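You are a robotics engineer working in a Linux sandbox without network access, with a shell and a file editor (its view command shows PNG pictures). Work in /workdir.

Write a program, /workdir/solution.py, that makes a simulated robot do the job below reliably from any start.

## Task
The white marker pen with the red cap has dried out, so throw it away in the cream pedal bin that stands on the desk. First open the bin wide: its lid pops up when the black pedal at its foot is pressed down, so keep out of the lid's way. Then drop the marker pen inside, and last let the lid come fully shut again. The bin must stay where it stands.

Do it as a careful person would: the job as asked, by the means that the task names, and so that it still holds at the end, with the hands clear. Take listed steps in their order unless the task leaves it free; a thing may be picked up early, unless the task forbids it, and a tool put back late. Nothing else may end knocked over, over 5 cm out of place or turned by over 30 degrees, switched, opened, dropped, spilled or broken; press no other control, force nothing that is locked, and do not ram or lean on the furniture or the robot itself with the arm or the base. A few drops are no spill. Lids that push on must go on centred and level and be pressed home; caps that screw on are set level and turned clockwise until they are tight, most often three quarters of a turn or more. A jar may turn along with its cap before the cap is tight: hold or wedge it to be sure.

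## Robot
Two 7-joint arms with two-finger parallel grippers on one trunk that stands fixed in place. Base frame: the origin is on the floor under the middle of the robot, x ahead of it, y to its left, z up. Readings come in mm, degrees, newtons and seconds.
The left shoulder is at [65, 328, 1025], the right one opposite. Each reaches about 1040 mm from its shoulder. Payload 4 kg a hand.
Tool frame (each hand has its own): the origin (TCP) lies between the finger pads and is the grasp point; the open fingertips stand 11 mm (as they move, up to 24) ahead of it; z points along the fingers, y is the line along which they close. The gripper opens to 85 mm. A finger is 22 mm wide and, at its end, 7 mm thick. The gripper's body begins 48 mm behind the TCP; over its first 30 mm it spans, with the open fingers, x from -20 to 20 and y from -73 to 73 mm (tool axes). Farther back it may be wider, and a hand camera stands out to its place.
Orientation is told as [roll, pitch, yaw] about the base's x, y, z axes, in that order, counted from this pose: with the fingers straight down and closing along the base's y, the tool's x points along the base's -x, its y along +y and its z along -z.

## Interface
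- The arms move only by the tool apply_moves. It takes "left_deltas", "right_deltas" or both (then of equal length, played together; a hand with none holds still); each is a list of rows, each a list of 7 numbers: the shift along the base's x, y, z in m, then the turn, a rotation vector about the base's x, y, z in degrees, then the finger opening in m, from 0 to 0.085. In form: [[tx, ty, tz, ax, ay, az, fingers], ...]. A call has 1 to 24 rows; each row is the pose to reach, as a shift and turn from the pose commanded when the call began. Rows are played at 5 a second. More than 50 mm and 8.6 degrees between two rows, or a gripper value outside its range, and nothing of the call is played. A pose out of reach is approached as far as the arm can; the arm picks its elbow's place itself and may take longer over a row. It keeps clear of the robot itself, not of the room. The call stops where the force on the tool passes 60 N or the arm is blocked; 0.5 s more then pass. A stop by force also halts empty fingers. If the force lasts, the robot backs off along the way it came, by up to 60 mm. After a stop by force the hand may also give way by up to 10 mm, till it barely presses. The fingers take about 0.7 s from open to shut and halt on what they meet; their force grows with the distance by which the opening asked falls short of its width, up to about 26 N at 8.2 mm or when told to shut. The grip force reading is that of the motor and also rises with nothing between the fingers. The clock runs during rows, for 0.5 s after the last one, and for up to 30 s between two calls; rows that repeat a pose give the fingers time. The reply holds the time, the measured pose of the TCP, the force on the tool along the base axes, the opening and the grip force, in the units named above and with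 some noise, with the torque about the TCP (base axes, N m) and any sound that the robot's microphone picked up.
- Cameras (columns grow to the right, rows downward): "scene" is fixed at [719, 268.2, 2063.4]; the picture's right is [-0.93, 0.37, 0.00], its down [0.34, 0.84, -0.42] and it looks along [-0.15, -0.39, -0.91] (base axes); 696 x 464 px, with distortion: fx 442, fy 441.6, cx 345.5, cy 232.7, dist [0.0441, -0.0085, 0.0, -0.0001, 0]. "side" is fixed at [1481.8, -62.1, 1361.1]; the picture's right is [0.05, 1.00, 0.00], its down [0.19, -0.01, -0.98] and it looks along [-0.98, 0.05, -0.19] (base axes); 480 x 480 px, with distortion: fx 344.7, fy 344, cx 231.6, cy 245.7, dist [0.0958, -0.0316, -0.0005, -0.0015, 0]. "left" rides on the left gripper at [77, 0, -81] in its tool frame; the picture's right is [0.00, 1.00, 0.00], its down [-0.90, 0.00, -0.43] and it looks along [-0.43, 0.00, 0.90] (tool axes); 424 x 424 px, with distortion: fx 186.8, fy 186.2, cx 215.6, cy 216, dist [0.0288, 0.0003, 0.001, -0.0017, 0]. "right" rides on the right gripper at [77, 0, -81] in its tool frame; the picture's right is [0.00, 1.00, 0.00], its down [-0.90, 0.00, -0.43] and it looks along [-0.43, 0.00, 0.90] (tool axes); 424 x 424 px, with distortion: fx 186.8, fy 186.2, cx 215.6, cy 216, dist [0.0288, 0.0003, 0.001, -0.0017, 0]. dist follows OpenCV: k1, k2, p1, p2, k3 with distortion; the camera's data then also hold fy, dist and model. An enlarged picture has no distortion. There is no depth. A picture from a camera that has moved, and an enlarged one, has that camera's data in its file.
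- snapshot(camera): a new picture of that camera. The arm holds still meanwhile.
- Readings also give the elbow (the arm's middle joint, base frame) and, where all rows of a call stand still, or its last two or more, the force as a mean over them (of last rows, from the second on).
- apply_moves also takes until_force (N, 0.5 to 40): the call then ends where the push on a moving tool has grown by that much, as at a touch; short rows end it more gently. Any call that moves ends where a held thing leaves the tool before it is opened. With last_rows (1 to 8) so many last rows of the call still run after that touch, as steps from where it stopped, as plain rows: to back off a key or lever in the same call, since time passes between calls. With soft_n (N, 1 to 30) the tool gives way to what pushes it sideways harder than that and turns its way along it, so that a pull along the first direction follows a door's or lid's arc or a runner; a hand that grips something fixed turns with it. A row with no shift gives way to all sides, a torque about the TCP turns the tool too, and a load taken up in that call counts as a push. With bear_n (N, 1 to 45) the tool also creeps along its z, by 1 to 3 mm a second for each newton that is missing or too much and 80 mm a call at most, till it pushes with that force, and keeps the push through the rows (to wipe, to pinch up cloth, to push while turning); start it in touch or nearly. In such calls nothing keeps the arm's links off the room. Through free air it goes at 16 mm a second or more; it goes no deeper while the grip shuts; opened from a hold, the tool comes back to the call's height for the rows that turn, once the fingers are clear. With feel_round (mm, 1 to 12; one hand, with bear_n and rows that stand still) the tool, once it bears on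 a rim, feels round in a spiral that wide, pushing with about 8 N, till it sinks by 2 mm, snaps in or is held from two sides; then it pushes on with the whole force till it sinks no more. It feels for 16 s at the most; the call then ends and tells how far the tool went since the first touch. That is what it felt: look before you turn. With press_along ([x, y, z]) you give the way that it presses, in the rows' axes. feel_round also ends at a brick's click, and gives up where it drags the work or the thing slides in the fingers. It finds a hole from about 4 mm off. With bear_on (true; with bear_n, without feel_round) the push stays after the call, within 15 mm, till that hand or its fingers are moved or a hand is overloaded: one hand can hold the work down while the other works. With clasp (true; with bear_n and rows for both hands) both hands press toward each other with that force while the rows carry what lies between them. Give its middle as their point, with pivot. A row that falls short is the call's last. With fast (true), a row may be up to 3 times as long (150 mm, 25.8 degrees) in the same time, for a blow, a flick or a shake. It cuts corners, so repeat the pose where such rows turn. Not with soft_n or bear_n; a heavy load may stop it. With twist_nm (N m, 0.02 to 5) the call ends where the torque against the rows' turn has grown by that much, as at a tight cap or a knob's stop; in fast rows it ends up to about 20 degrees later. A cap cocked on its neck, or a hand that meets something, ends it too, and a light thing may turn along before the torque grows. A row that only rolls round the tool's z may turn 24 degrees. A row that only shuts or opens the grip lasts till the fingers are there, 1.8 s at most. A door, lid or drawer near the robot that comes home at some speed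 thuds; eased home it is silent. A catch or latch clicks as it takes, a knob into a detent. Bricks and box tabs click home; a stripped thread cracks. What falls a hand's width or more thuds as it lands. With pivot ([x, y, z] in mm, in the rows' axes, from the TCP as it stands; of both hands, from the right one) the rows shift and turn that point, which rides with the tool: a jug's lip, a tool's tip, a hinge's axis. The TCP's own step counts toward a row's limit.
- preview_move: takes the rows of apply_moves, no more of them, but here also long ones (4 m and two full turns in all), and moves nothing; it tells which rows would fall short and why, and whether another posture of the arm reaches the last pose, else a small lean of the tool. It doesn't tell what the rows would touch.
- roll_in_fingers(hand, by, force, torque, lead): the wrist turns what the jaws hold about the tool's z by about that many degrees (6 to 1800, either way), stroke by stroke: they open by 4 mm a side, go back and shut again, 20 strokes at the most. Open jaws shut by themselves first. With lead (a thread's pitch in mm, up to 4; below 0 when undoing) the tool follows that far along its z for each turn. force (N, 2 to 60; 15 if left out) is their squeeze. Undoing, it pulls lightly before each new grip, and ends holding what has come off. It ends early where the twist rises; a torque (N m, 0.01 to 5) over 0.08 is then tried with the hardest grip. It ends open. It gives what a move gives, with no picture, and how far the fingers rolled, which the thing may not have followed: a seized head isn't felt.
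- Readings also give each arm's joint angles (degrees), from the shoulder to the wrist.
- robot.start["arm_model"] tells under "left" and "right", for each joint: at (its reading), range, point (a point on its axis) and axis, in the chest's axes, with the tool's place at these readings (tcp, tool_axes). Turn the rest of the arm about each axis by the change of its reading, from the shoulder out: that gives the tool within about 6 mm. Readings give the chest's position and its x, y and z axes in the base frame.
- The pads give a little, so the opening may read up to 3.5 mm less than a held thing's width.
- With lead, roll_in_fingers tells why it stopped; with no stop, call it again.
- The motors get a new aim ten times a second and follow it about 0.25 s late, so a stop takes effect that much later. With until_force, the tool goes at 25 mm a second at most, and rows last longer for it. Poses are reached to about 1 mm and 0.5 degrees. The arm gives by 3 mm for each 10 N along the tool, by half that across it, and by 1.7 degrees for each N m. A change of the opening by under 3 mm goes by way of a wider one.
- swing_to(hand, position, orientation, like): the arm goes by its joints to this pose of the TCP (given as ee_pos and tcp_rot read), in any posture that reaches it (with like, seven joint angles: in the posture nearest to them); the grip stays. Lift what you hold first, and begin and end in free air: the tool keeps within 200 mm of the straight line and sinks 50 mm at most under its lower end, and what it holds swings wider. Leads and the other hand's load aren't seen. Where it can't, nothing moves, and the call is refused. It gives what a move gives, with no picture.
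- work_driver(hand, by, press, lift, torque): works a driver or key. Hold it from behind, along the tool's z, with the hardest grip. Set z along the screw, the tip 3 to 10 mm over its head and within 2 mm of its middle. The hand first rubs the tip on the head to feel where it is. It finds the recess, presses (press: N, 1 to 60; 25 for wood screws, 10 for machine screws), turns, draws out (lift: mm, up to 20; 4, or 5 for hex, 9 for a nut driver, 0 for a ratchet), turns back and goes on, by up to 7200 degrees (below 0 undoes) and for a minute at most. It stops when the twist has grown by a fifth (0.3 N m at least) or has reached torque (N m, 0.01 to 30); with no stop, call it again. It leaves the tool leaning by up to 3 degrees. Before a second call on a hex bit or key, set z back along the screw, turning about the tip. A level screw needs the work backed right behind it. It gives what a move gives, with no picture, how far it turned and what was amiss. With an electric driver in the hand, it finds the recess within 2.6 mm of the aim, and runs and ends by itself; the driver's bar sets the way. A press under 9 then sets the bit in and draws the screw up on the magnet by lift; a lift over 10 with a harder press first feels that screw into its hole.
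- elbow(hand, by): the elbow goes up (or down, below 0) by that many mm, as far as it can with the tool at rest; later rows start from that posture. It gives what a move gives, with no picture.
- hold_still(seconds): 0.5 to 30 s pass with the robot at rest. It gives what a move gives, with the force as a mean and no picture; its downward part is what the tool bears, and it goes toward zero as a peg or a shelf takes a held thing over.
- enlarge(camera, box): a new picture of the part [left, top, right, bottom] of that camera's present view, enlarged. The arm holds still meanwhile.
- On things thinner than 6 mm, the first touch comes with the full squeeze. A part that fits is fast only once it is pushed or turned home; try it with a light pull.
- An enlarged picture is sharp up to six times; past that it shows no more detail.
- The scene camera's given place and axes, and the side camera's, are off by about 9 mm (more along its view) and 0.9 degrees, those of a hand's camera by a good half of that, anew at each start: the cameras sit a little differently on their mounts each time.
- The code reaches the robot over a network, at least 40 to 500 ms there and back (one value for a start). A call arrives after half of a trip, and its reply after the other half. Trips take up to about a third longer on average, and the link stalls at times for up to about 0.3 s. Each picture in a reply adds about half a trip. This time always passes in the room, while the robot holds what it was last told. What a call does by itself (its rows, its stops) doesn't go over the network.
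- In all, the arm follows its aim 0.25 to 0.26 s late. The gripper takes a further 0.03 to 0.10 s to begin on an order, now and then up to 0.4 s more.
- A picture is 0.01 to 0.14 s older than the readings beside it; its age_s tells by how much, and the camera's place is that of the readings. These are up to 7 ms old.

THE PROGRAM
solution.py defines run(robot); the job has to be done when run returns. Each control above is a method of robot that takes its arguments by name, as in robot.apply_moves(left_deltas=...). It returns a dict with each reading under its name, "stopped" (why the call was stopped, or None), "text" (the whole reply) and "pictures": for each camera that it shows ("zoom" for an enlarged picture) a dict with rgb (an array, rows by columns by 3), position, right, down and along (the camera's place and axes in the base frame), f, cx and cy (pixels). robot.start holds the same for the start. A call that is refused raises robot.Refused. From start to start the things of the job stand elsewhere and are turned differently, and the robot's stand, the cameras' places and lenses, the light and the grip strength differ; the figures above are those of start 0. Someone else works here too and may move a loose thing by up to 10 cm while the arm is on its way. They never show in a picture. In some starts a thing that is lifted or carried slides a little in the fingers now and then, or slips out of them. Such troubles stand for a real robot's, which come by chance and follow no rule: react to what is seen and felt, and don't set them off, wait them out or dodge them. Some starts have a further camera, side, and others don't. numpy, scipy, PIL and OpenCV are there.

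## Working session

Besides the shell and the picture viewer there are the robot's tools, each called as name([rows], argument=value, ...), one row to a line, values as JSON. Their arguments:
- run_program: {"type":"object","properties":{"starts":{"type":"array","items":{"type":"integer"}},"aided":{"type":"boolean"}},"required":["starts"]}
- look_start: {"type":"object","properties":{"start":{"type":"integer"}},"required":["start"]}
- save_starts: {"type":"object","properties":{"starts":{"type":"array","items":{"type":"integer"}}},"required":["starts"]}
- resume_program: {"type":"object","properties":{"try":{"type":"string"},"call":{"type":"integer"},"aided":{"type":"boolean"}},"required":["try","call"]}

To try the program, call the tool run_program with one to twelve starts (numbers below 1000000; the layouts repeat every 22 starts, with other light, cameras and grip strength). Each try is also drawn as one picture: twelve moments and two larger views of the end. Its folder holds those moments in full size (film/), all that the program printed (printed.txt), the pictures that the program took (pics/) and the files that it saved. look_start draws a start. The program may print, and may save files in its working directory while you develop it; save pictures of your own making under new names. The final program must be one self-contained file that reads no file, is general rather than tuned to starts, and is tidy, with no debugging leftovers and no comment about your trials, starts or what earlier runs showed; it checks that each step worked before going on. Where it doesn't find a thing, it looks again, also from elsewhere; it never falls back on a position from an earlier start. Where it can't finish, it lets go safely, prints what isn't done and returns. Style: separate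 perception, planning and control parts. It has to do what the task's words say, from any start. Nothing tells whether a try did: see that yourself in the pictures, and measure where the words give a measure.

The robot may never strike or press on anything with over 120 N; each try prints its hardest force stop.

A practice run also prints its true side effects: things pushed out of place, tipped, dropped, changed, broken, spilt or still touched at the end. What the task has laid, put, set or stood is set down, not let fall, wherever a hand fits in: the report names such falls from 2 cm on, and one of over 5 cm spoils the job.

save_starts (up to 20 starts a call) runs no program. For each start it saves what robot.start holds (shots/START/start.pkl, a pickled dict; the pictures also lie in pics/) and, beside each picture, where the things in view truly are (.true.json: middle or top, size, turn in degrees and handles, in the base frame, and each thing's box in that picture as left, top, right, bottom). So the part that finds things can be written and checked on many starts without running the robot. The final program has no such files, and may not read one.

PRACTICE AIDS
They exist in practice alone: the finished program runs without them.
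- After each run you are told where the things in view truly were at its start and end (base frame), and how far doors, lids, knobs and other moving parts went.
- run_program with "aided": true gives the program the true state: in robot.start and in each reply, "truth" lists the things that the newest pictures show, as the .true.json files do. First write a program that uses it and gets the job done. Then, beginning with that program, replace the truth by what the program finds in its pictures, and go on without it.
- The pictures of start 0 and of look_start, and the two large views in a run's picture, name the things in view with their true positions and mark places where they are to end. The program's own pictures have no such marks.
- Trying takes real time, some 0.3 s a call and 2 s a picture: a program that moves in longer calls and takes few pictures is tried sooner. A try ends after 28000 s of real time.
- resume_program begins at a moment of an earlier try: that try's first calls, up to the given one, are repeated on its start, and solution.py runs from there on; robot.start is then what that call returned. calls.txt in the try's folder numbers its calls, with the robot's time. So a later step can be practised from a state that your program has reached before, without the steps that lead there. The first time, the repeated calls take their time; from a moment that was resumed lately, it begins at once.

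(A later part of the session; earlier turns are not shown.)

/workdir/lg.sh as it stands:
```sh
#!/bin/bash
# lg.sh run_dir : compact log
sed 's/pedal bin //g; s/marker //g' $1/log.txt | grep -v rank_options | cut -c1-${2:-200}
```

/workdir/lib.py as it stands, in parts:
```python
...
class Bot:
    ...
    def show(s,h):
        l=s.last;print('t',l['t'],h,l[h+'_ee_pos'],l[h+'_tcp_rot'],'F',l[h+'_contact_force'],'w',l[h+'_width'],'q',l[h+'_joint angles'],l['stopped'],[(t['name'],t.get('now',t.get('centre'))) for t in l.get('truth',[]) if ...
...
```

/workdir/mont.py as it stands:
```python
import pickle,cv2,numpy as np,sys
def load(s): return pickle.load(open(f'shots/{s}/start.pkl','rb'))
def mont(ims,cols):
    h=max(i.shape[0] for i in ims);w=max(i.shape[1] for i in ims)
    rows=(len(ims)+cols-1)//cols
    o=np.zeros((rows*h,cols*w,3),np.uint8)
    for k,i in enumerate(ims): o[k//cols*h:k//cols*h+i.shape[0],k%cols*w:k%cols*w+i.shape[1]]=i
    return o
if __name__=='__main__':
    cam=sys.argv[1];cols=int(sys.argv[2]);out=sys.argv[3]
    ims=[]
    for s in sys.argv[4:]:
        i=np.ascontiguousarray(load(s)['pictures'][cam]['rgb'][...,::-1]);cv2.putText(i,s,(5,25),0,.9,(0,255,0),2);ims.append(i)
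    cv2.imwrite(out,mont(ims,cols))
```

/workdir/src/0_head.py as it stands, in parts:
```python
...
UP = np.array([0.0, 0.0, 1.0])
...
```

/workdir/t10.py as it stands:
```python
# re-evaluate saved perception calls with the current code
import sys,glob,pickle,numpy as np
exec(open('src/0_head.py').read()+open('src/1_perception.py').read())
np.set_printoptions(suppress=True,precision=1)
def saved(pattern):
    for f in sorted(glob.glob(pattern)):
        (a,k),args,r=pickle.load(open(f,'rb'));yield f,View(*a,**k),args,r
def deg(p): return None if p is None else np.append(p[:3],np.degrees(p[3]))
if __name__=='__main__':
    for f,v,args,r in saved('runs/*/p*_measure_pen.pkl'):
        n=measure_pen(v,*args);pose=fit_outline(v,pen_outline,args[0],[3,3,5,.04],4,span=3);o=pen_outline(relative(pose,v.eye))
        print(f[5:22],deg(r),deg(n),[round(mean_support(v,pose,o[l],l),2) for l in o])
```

```bash
cd /workdir && cat > show.py <<'EOF'
# show.py out cols height pkl... : montage of saved perception inputs
import sys,pickle,cv2,numpy as np
from mont import mont
out,cols,h=sys.argv[1],int(sys.argv[2]),int(sys.argv[3]);ims=[]
for f in sys.argv[4:]:
    (a,k),args,r=pickle.load(open(f,'rb'));i=np.ascontiguousarray(np.asarray(a[0]['rgb'],np.uint8)[...,::-1])
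    i=cv2.resize(i,None,fx=h/i.shape[0],fy=h/i.shape[0],interpolation=cv2.INTER_CUBIC)
    cv2.putText(i,f[5:-4][-30:]+(' None' if r is None else ''),(3,14),0,.45,(0,255,0),1);ims.append(i)
cv2.imwrite(out,mont(ims,cols))
EOF
python show.py v/a.png 3 480 runs/012_start10/p{04,05,07,56,64,70}_find_pen.pkl; ./lg.sh runs/012_start10 170 | grep -n -E "find_pen|measure_pen|FAIL|thud|left the" | head -120
```

```text
13:   find_pen #2 -> [754.7 176.  764.   83.4] [0.1s]
35:   find_pen #4 -> None [0.1s]
38:   find_pen #5 -> [763.5 166.4 756.5  84.6] [0.1s]
42:   find_pen #6 -> None [0.1s]
45:   find_pen #7 -> None [0.1s]
54:   find_pen #8 -> [754.8 175.9 764.   83.4] [0.1s]
63:   find_pen #9 -> None [0.1s]
66:   find_pen #10 -> [763.6 166.6 756.5  84.1] [0.2s]
70:   find_pen #11 -> None [0.0s]
73:   find_pen #12 -> None [0.1s]
82:   find_pen #13 -> [754.7 176.  764.   83.4] [0.2s]
91:   find_pen #14 -> None [0.1s]
94:   find_pen #15 -> None [0.1s]
103:   find_pen #16 -> [754.7 176.  764.   83.4] [0.2s]
104:!! FAILURE in approach_pen the pen does not lie still
105:!! FAILURE in fetch_pen the pen does not lie still
106:!! FAILURE in throw_pen_away the pen does not lie still
115:   find_pen #18 -> [754.7 176.  764.   83.4] [0.1s]
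137:   find_pen #20 -> None [0.1s]
140:   find_pen #21 -> None [0.1s]
149:   find_pen #22 -> [754.7 176.  764.   83.4] [0.2s]
158:   find_pen #23 -> None [0.1s]
161:   find_pen #24 -> None [0.0s]
170:   find_pen #25 -> [754.6 175.7 764.   83.4] [0.1s]
179:   find_pen #26 -> None [0.1s]
182:   find_pen #27 -> None [0.1s]
191:   find_pen #28 -> [754.7 176.  764.   83.4] [0.1s]
200:   find_pen #29 -> None [0.1s]
203:   find_pen #30 -> None [0.1s]
212:   find_pen #31 -> [754.7 176.  764.   83.4] [0.2s]
221:   find_pen #32 -> None [0.0s]
224:   find_pen #33 -> None [0.0s]
233:   find_pen #34 -> [754.8 175.9 764.   83.4] [0.2s]
234:!! FAILURE in approach_pen the pen does not lie still
235:!! FAILURE in fetch_pen the pen does not lie still
236:!! FAILURE in throw_pen_away the pen does not lie still
245:   find_pen #36 -> [754.7 176.  764.   83.4] [0.2s]
267:   find_pen #38 -> None [0.1s]
270:   find_pen #39 -> None [0.1s]
279:   find_pen #40 -> [754.7 176.  764.   83.4] [0.1s]
288:   find_pen #41 -> None [0.1s]
291:   find_pen #42 -> None [0.0s]
300:   find_pen #43 -> [754.8 175.9 764.   83.4] [0.2s]
309:   find_pen #44 -> None [0.1s]
312:   find_pen #45 -> None [0.0s]
321:   find_pen #46 -> [754.8 175.9 764.   83.4] [0.1s]
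330:   find_pen #47 -> None [0.1s]
333:   find_pen #48 -> None [0.0s]
342:   find_pen #49 -> [754.8 175.9 764.   83.4] [0.1s]
351:   find_pen #50 -> None [0.0s]
354:   find_pen #51 -> None [0.1s]
363:   find_pen #52 -> [754.7 176.  764.   83.4] [0.1s]
364:!! FAILURE in approach_pen the pen does not lie still
365:!! FAILURE in fetch_pen the pen does not lie still
366:!! FAILURE in throw_pen_away the pen does not lie still
375:   find_pen #54 -> [754.8 175.9 764.   83.4] [0.1s]
397:   find_pen #56 -> [763.5 167.3 756.5  83.4] [0.1s]
399:   measure_pen #57 -> [764.6 169.1 756.5  82.9] [0.4s]
406:!! FAILURE in fetch_pen the pen slipped out of the fingers
407:!! FAILURE in throw_pen_away the pen slipped out of the fingers
424:   find_pen #59 -> [752.5 176.6 764.   83. ] [0.2s]
446:   find_pen #61 -> [761.3 168.1 756.5  83. ] [0.1s]
448:   measure_pen #62 -> [762.8 169.2 756.5  81.9] [0.6s]
461:!! FAILURE in approach_pedal the pen slipped out of the fingers
462:!! FAILURE in open_lid the pen slipped out of the fingers
463:!! FAILURE in throw_pen_away the pen slipped out of the fingers
479:   find_pen #64 -> None [0.0s]
480:   find_pen #65 -> None [0.0s]
481:   find_pen #66 -> None [0.1s]
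482:   find_pen #67 -> None [0.1s]
483:   find_pen #68 -> None [0.0s]
484:   find_pen #69 -> None [0.0s]
485:   find_pen #70 -> None [0.0s]
486:   find_pen #71 -> None [0.0s]
487:   find_pen #72 -> None [0.0s]
488:   find_pen #73 -> None [0.0s]
496:   find_pen #74 -> None [0.1s]
500:   find_pen #75 -> None [0.0s]
505:   find_pen #76 -> None [0.1s]
510:   find_pen #77 -> None [0.0s]
511:!! FAILURE in locate_pen the pen is not to be seen
512:!! FAILURE in throw_pen_away the pen is not to be seen
```

View /workdir/v/a.png

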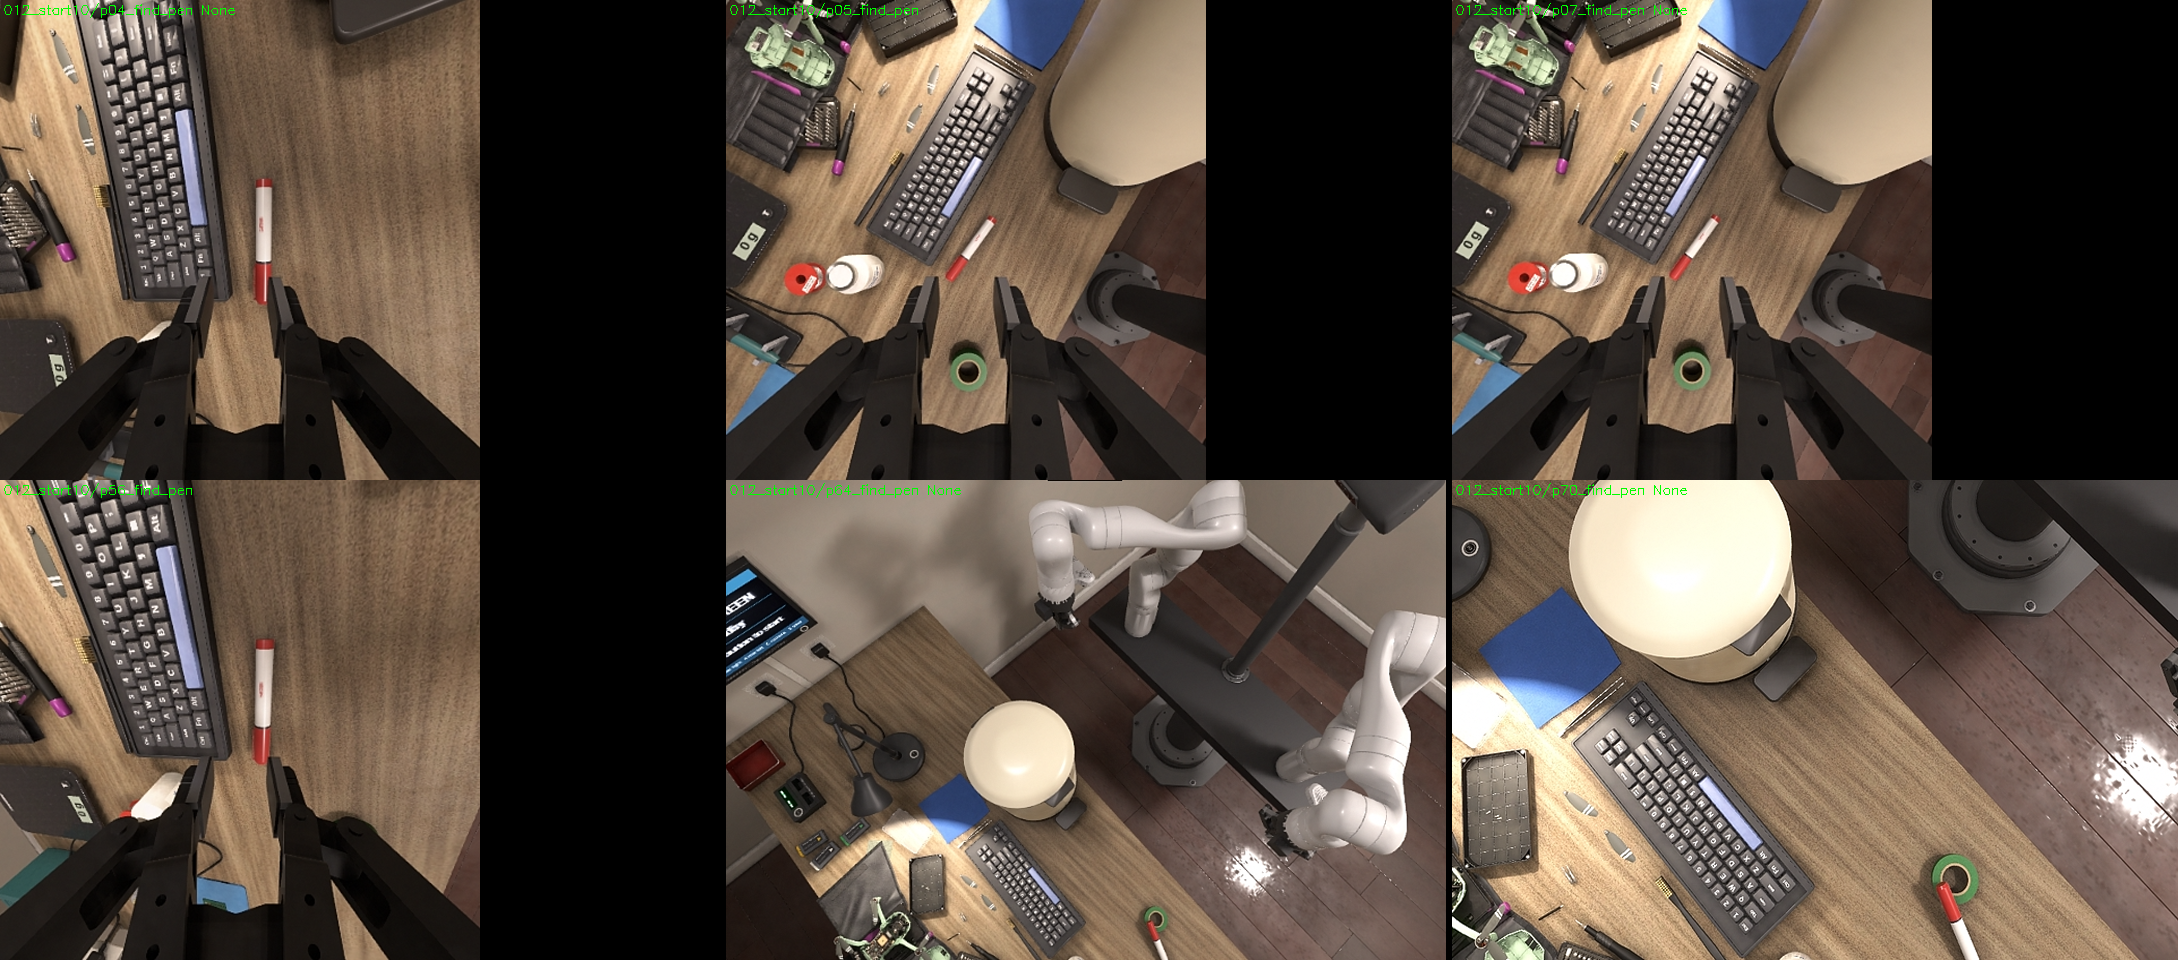

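```bash
cd /workdir && python show.py v/a.png 4 424 runs/012_start10/p{74,75,76,77}_find_pen.pkl runs/012_start13/p0{4,5,6,7}*pen.pkl; ./lg.sh runs/012_start10 210 | sed -n '396,465p' | grep -v plan_path; ls runs/012_start13/
```

```text
## locate_pen [] t 621.7
   find_pen #56 -> [763.5 167.3 756.5  83.4] [0.1s]
  t 623.7 l line [759.5, 168.7, 809.0] F [-0.4, 1.0, 0.5] w 31.4 q [-5, 69, -54, 56, 59, 64, 55]  | other z 1129.3 F -0.4   [('lid', -0.0), ('pen', ([763.0, 168.0, 759.0], 85.0))]
   measure_pen #57 -> [764.6 169.1 756.5  82.9] [0.4s]
  t 625.5 l line [760.2, 170.4, 802.7] F [-0.7, 0.2, -0.3] w 31.4 q [-5, 69, -54, 56, 59, 63, 55]  | other z 1129.3 F -0.6   [('lid', -0.0), ('pen', ([763.0, 168.0, 759.0], 85.0))]
  t 628.8 l line [760.4, 167.9, 777.5] F [-0.2, 0.2, 0.3] w 31.4 q [-4, 71, -52, 55, 60, 62, 55]  | other z 1129.3 F -0.3 stopped in row 13 (left hand): the force on the tool changed by as much as was asked; th
  t 629.7 l line [760.1, 167.7, 778.5] F [0.2, 0.3, -0.9] w 31.4 q [-4, 71, -52, 55, 60, 62, 55]  | other z 1129.3 F -0.1   [('lid', -0.0), ('pen', ([763.0, 168.0, 759.0], 85.0))]
  t 631.4 l line [761.1, 167.2, 779.1] F [0.4, 1.1, 0.7] w 16.9 q [-4, 71, -52, 55, 60, 62, 55]  | other z 1129.3 F 0.5   [('lid', -0.0), ('pen', ([767.0, 167.0, 759.0], 84.0))]
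  t 632.6 l line [758.9, 168.9, 810.8] F [-0.5, -0.3, 0.7] w 16.4 q [-5, 68, -53, 56, 58, 63, 55]  | other z 1129.3 F 0.0   [('lid', -0.0), ('pen', ([767.0, 168.0, 775.0], 84.0))]
  t 635.7 l line [756.9, 168.2, 828.7] F [-0.3, 0.0, -0.6] w 0.0 q [-5, 66, -53, 56, 57, 64, 56]  | other z 1129.3 F 0.6   [('lid', -0.0), ('pen', ([761.0, 169.0, 759.0], 84.0))]
!! FAILURE in fetch_pen the pen slipped out of the fingers
!! FAILURE in throw_pen_away the pen slipped out of the fingers
## throw_pen_away [] t 635.7
## clear_away [] t 635.7
## release_lid [] t 635.7
  t 637.1 l line [754.3, 165.9, 891.2] F [-0.5, 0.5, -0.6] w 0.0 q [-4, 63, -54, 51, 53, 72, 59]  | other z 1129.3 F -0.1   [('lid', -0.0), ('pen', ([761.0, 169.0, 759.0], 84.0))]
## park [] t 637.1
  t 639.9 l swing [715.3, 278.8, 1013.7] F [0.6, -0.2, 0.6] w 0.0 q [-20, 48, -55, 58, 38, 73, 25]  dq 4 | other z 1129.3 F -0.1   [('lid', -0.0), ('pen', ([761.0, 169.0, 759.0], 84.0))]
  t 642.6 l swing [637.8, 358.5, 1111.4] F [0.1, 0.3, -0.3] w 0.0 q [-37, 36, -60, 64, 27, 77, -11]  dq 4 | other z 1129.3 F 0.5   [('lid', -0.0), ('pen', ([761.0, 169.0, 759.0], 84.0))]
  t 645.3 l swing [545.2, 392.7, 1173.9] F [0.7, -0.4, -0.4] w 0.0 q [-54, 22, -65, 70, 17, 81, -47]  dq 4 | other z 1129.3 F -0.5   [('lid', -0.0), ('pen', ([761.0, 169.0, 759.0], 84.0))]
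  t 648.1 l swing [462.3, 388.4, 1194.5] F [-0.3, -0.7, -0.5] w 0.0 q [-69, 9, -68, 77, 6, 85, -83]  dq 5 | other z 1129.3 F -0.1   [('lid', -0.0), ('pen', ([761.0, 169.0, 759.0], 84.0))]
  t 651.0 l swing [404.0, 362.6, 1177.6] F [-0.3, -0.1, -0.4] w 0.0 q [-78, -2, -68, 84, -3, 88, -122]  dq 11 | other z 1129.3 F 0.1   [('lid', -0.0), ('pen', ([761.0, 169.0, 759.0], 84.0))]
  t 653.6 l swing [373.3, 335.3, 1129.3] F [-0.2, 0.2, -0.9] w 0.0 q [-107, -15, -83, 90, -15, 92, -157]  dq 0 | other z 1129.3 F -0.5   [('lid', -0.0), ('pen', ([761.0, 169.0, 759.0], 84.0))]
## spot_bin [] t 653.6
   find_bin #58 -> [ 647. -152.  755.   94.] [1.2s]
## locate_pen [] t 653.6
## park [] t 653.6
   find_pen #59 -> [752.5 176.6 764.   83. ] [0.2s]
## share_out [] t 653.6
   plan_press_and_drop -> (opt c3.2 q[-111, -62, -141, 51, 13, 74, -93], 20 opts, opt c2.4 q[-141, -15, -131, 85, -56, 58, 66]) [2.5s]
   choose_roles -> (left, right, 20 opts, opt c2.4 q[-141, -15, -131, 85, -56, 58, 66]) [3.6s]
## inspect_bin [] t 653.6
  t 661.5 l line [373.2, 335.4, 1129.4] F [-0.5, 0.7, 0.2] w 85.1 q [-107, -15, -83, 90, -15, 92, -157]  | other z 1129.3 F -0.8   [('lid', -0.0), ('pen', ([761.0, 169.0, 759.0], 84.0))]
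  t 665.9 l swing [385.1, 231.6, 1118.2] F [-0.2, -0.3, 0.6] w 85.1 q [-81, -14, -109, 95, 20, 81, -150]  dq 2 | other z 1129.3 F -0.2   [('lid', -0.0), ('pen', ([761.0, 169.0, 759.0], 84.0))]
  t 667.9 l swing [393.0, 196.5, 1114.6] F [-0.1, 0.9, 0.2] w 85.1 q [-61, -8, -108, 107, 39, 71, -141]  dq 7 | other z 1129.4 F 0.2   [('lid', -0.0), ('pen', ([761.0, 169.0, 759.0], 84.0))]
  t 670.0 l swing [376.6, 96.8, 1113.2] F [0.2, 0.2, -0.2] w 85.1 q [-41, 2, -115, 120, 64, 64, -137]  dq 9 | other z 1129.3 F 0.4   [('lid', -0.0), ('pen', ([761.0, 169.0, 759.0], 84.0))]
  t 672.4 l swing [363.8, -12.0, 1128.3] F [0.7, 0.4, -0.1] w 85.1 q [-44, 3, -120, 124, 82, 47, -109]  dq 4 | other z 1129.3 F 0.2   [('lid', -0.0), ('pen', ([761.0, 169.0, 759.0], 84.0))]
   measure_bin #60 -> ([ 659.5 -161.5  747.5   95.1], True) [0.9s]
## fetch_pen [] t 672.4
## approach_pen [] t 672.4
  t 675.4 l line [363.9, -11.8, 1128.3] F [-0.4, -0.6, -0.1] w 33.0 q [-44, 3, -120, 124, 82, 47, -109]  | other z 1129.3 F 0.0   [('lid', -0.0), ('pen', ([761.0, 169.0, 759.0], 84.0))]
  t 679.1 l swing [451.0, 5.5, 1203.2] F [0.0, -0.3, 0.2] w 33.0 q [-36, 15, -108, 109, 78, 53, -76]  dq 0 | other z 1129.3 F -1.0   [('lid', -0.0), ('pen', ([761.0, 169.0, 759.0], 84.0))]
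  t 681.7 l swing [555.8, 49.9, 1211.6] F [-0.8, 0.0, 0.3] w 33.0 q [-30, 26, -96, 95, 72, 56, -42]  dq 3 | other z 1129.3 F 0.0   [('lid', -0.0), ('pen', ([761.0, 169.0, 759.0], 84.0))]
  t 684.3 l swing [653.9, 98.3, 1149.4] F [0.3, 0.4, 0.1] w 33.0 q [-22, 38, -83, 81, 67, 61, -9]  dq 3 | other z 1129.3 F 0.6   [('lid', -0.0), ('pen', ([761.0, 169.0, 759.0], 84.0))]
  t 687.0 l swing [722.5, 137.9, 1032.5] F [-0.5, -0.1, 0.8] w 33.0 q [-14, 52, -74, 67, 66, 69, 24]  dq 1 | other z 1129.3 F 0.6   [('lid', -0.0), ('pen', ([761.0, 169.0, 759.0], 84.0))]
  t 689.6 l swing [750.2, 169.2, 890.4] F [0.6, -0.3, -0.8] w 33.0 q [-7, 66, -67, 53, 66, 76, 55]  dq 3 | other z 1129.3 F 1.3   [('lid', -0.0), ('pen', ([761.0, 169.0, 759.0], 84.0))]
## locate_pen [] t 689.6
   find_pen #61 -> [761.3 168.1 756.5  83. ] [0.1s]
  t 691.6 l line [759.0, 166.6, 808.1] F [0.3, -1.1, -0.2] w 33.0 q [-6, 72, -63, 55, 68, 68, 53]  | other z 1129.3 F 0.7   [('lid', -0.0), ('pen', ([761.0, 169.0, 759.0], 84.0))]
   measure_pen #62 -> [762.8 169.2 756.5  81.9] [0.6s]
  t 693.5 l line [758.3, 170.7, 804.4] F [0.0, 0.2, 0.2] w 33.0 q [-7, 72, -63, 56, 68, 68, 52]  | other z 1129.3 F -0.5   [('lid', -0.0), ('pen', ([761.0, 169.0, 759.0], 84.0))]
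  t 696.8 l line [757.9, 171.2, 777.7] F [0.0, -0.3, 0.7] w 33.0 q [-7, 74, -61, 57, 69, 65, 52]  | other z 1129.3 F -0.7 stopped in row 13 (left hand): the force on the tool changed by as much as was asked; th
  t 697.8 l line [758.4, 169.4, 779.0] F [-0.4, -0.4, -0.4] w 33.0 q [-7, 74, -61, 56, 68, 65, 52]  | other z 1129.3 F -0.4   [('lid', -0.0), ('pen', ([761.0, 169.0, 759.0], 84.0))]
  t 699.3 l line [758.4, 169.5, 779.1] F [-0.6, -0.5, 0.1] w 16.9 q [-7, 74, -61, 56, 68, 65, 52]  | other z 1129.3 F 0.4   [('lid', -0.0), ('pen', ([764.0, 168.0, 759.0], 83.0))]
  t 700.4 l line [757.9, 168.5, 809.2] F [-0.4, -0.2, -1.0] w 16.9 q [-7, 71, -62, 56, 67, 68, 54]  | other z 1129.3 F -0.2   [('lid', -0.0), ('pen', ([764.0, 167.0, 789.0], 83.0))]
  t 702.0 l line [750.7, 167.7, 890.0] F [-0.2, 0.5, -0.4] w 16.9 q [-6, 66, -65, 53, 63, 75, 56]  | other z 1129.3 F 0.6   [('lid', -0.0), ('pen', ([757.0, 166.0, 870.0], 83.0))]
## open_lid [] t 702.0
## approach_pedal [] t 702.0
   plan_press_and_drop -> (opt c3.2 q[-109, -63, -135, 54, 8, 69, -90], 20 opts, opt c2.1 q[-27, 50, -76, 49, 7, 81, 59]) [3.2s]
  t 709.3 l swing [701.3, 150.2, 1023.6] F [0.5, -0.3, -0.3] w 16.9 q [-14, 57, -68, 48, 36, 80, 57]  dq 2 | other z 1129.3 F -0.1   [('lid', -0.0), ('pen', ([705.0, 142.0, 1005.0], 92.0))]
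  t 713.7 l swing [633.1, 127.7, 1197.5] F [-0.1, 0.3, 0.4] w 0.2 q [-23, 49, -75, 45, 12, 86, 56]  dq 1 | other z 1129.3 F 0.1   [('lid', -0.0), ('pen', ([701.0, 401.0, 769.0], -109.0))]
!! FAILURE in approach_pedal the pen slipped out of the fingers
!! FAILURE in open_lid the pen slipped out of the fingers
!! FAILURE in throw_pen_away the pen slipped out of the fingers
## throw_pen_away [] t 713.7
## clear_away [] t 713.7
calls.txt
film
film.png
log.txt
p01_find_bin.pkl
p02_find_pen.pkl
p03_measure_bin.pkl
p04_find_pen.pkl
p05_measure_pen.pkl
p06_find_pen.pkl
p07_find_pen.pkl
p08_find_pen.pkl
p09_find_pen.pkl
p10_measure_pen.pkl
p11_measure_pedal.pkl
p12_lid_angle.pkl
p13_pen_in_bin.pkl
p14_pen_in_bin.pkl
p15_lid_angle.pkl
pics
printed.txt
solution.py
states.pkl
```

View /workdir/v/a.png

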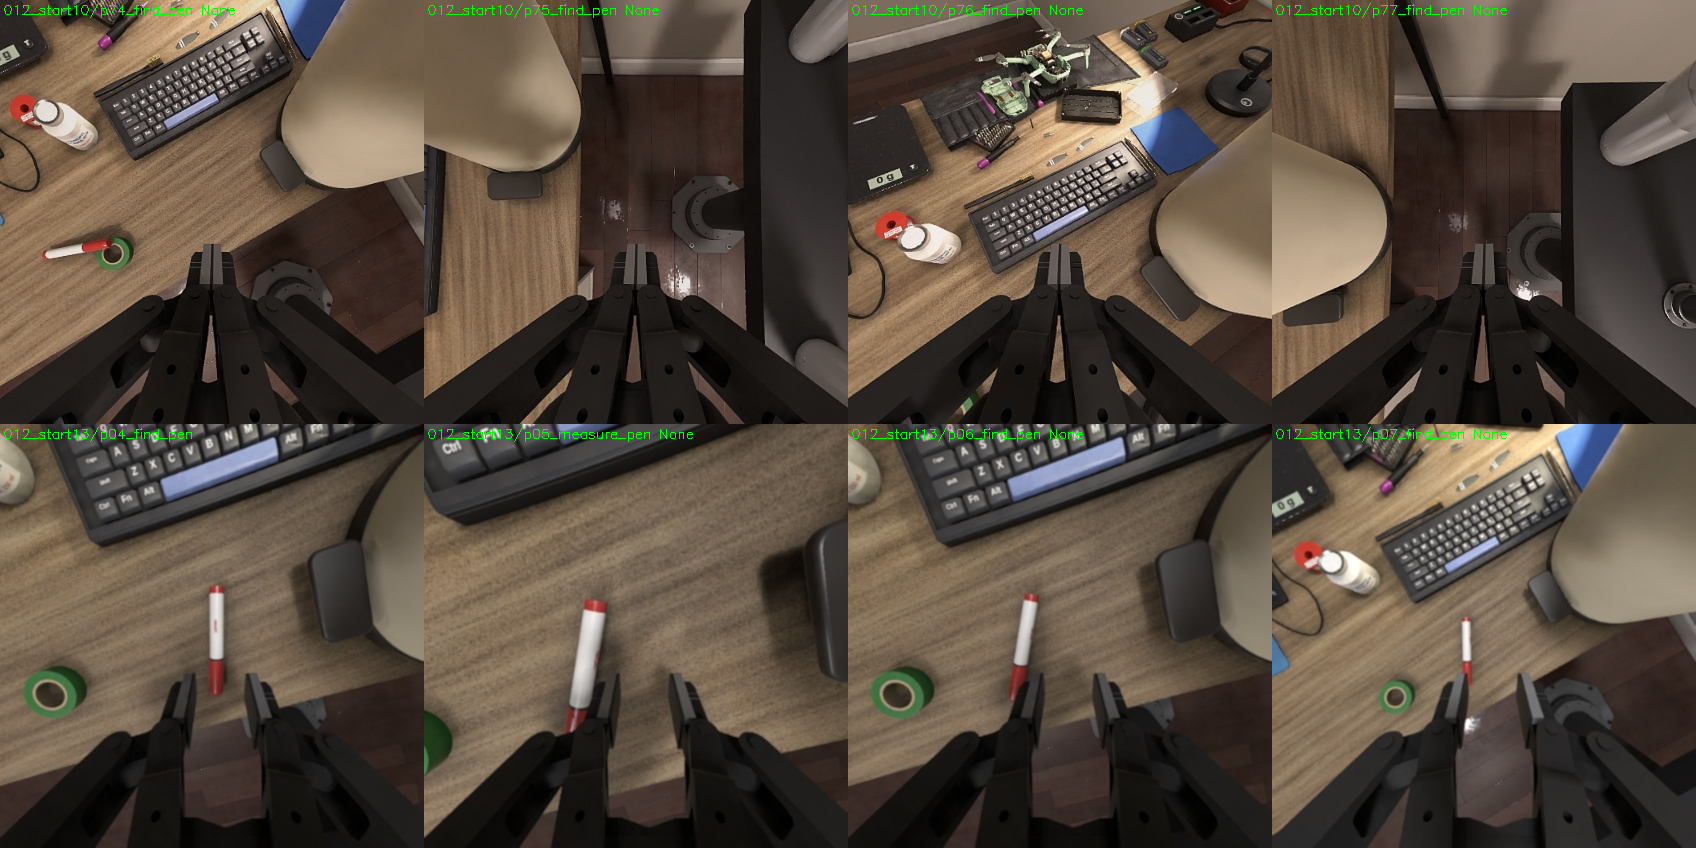

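```bash
cd /workdir && cat > t11.py <<'EOF'
from t10 import *
import cv2
from mont import mont
ims=[]
def vis(x,y,o):
    inner=(o/2-3)/115; outer=(o/2+12)/112
    ax=np.abs(x)
    return (y<0.1)|((y<0.8)&(ax<inner))|((ax>outer)&(y<0.1+0.62*(ax-outer)))
for pat in ['runs/012_start10/p74*','runs/012_start10/p04*','runs/012_start13/p05*','runs/012_start10/p03*','runs/012_start13/p13*','runs/012_start9/p03*']:
  for f,v,args,r in saved(pat):
    (a,k),_,_=pickle.load(open(f,'rb'));im=np.asarray(a[0]['rgb'],np.uint8)[...,::-1].copy()
    u,w=np.meshgrid(np.arange(424.),np.arange(424.))
    K=np.vstack([np.column_stack([np.diag(v.focal),v.centre]),UP])
    fl=cv2.undistortPoints(np.stack([u,w],-1).reshape(-1,1,2),K,v.dist)[:,0].reshape(424,424,2)
    m=np.uint8(vis(fl[...,0],fl[...,1],v.opening));e=cv2.morphologyEx(m,cv2.MORPH_GRADIENT,np.ones((2,2)))>0
    im=np.uint8(255*(im/255.)**0.6);im[e]=(0,255,0);ims.append(cv2.resize(im,None,fx=1.3,fy=1.3));print(f,v.opening)
cv2.imwrite('v/a.png',mont(ims,3))
EOF
python t11.py
```

```text
runs/012_start10/p74_find_pen.pkl 0.2
runs/012_start10/p04_find_pen.pkl 32.6
runs/012_start13/p05_measure_pen.pkl 32.0
runs/012_start10/p03_measure_bin.pkl 85.0
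runs/012_start13/p13_pen_in_bin.pkl 85.1
runs/012_start9/p03_measure_bin.pkl 85.2
```

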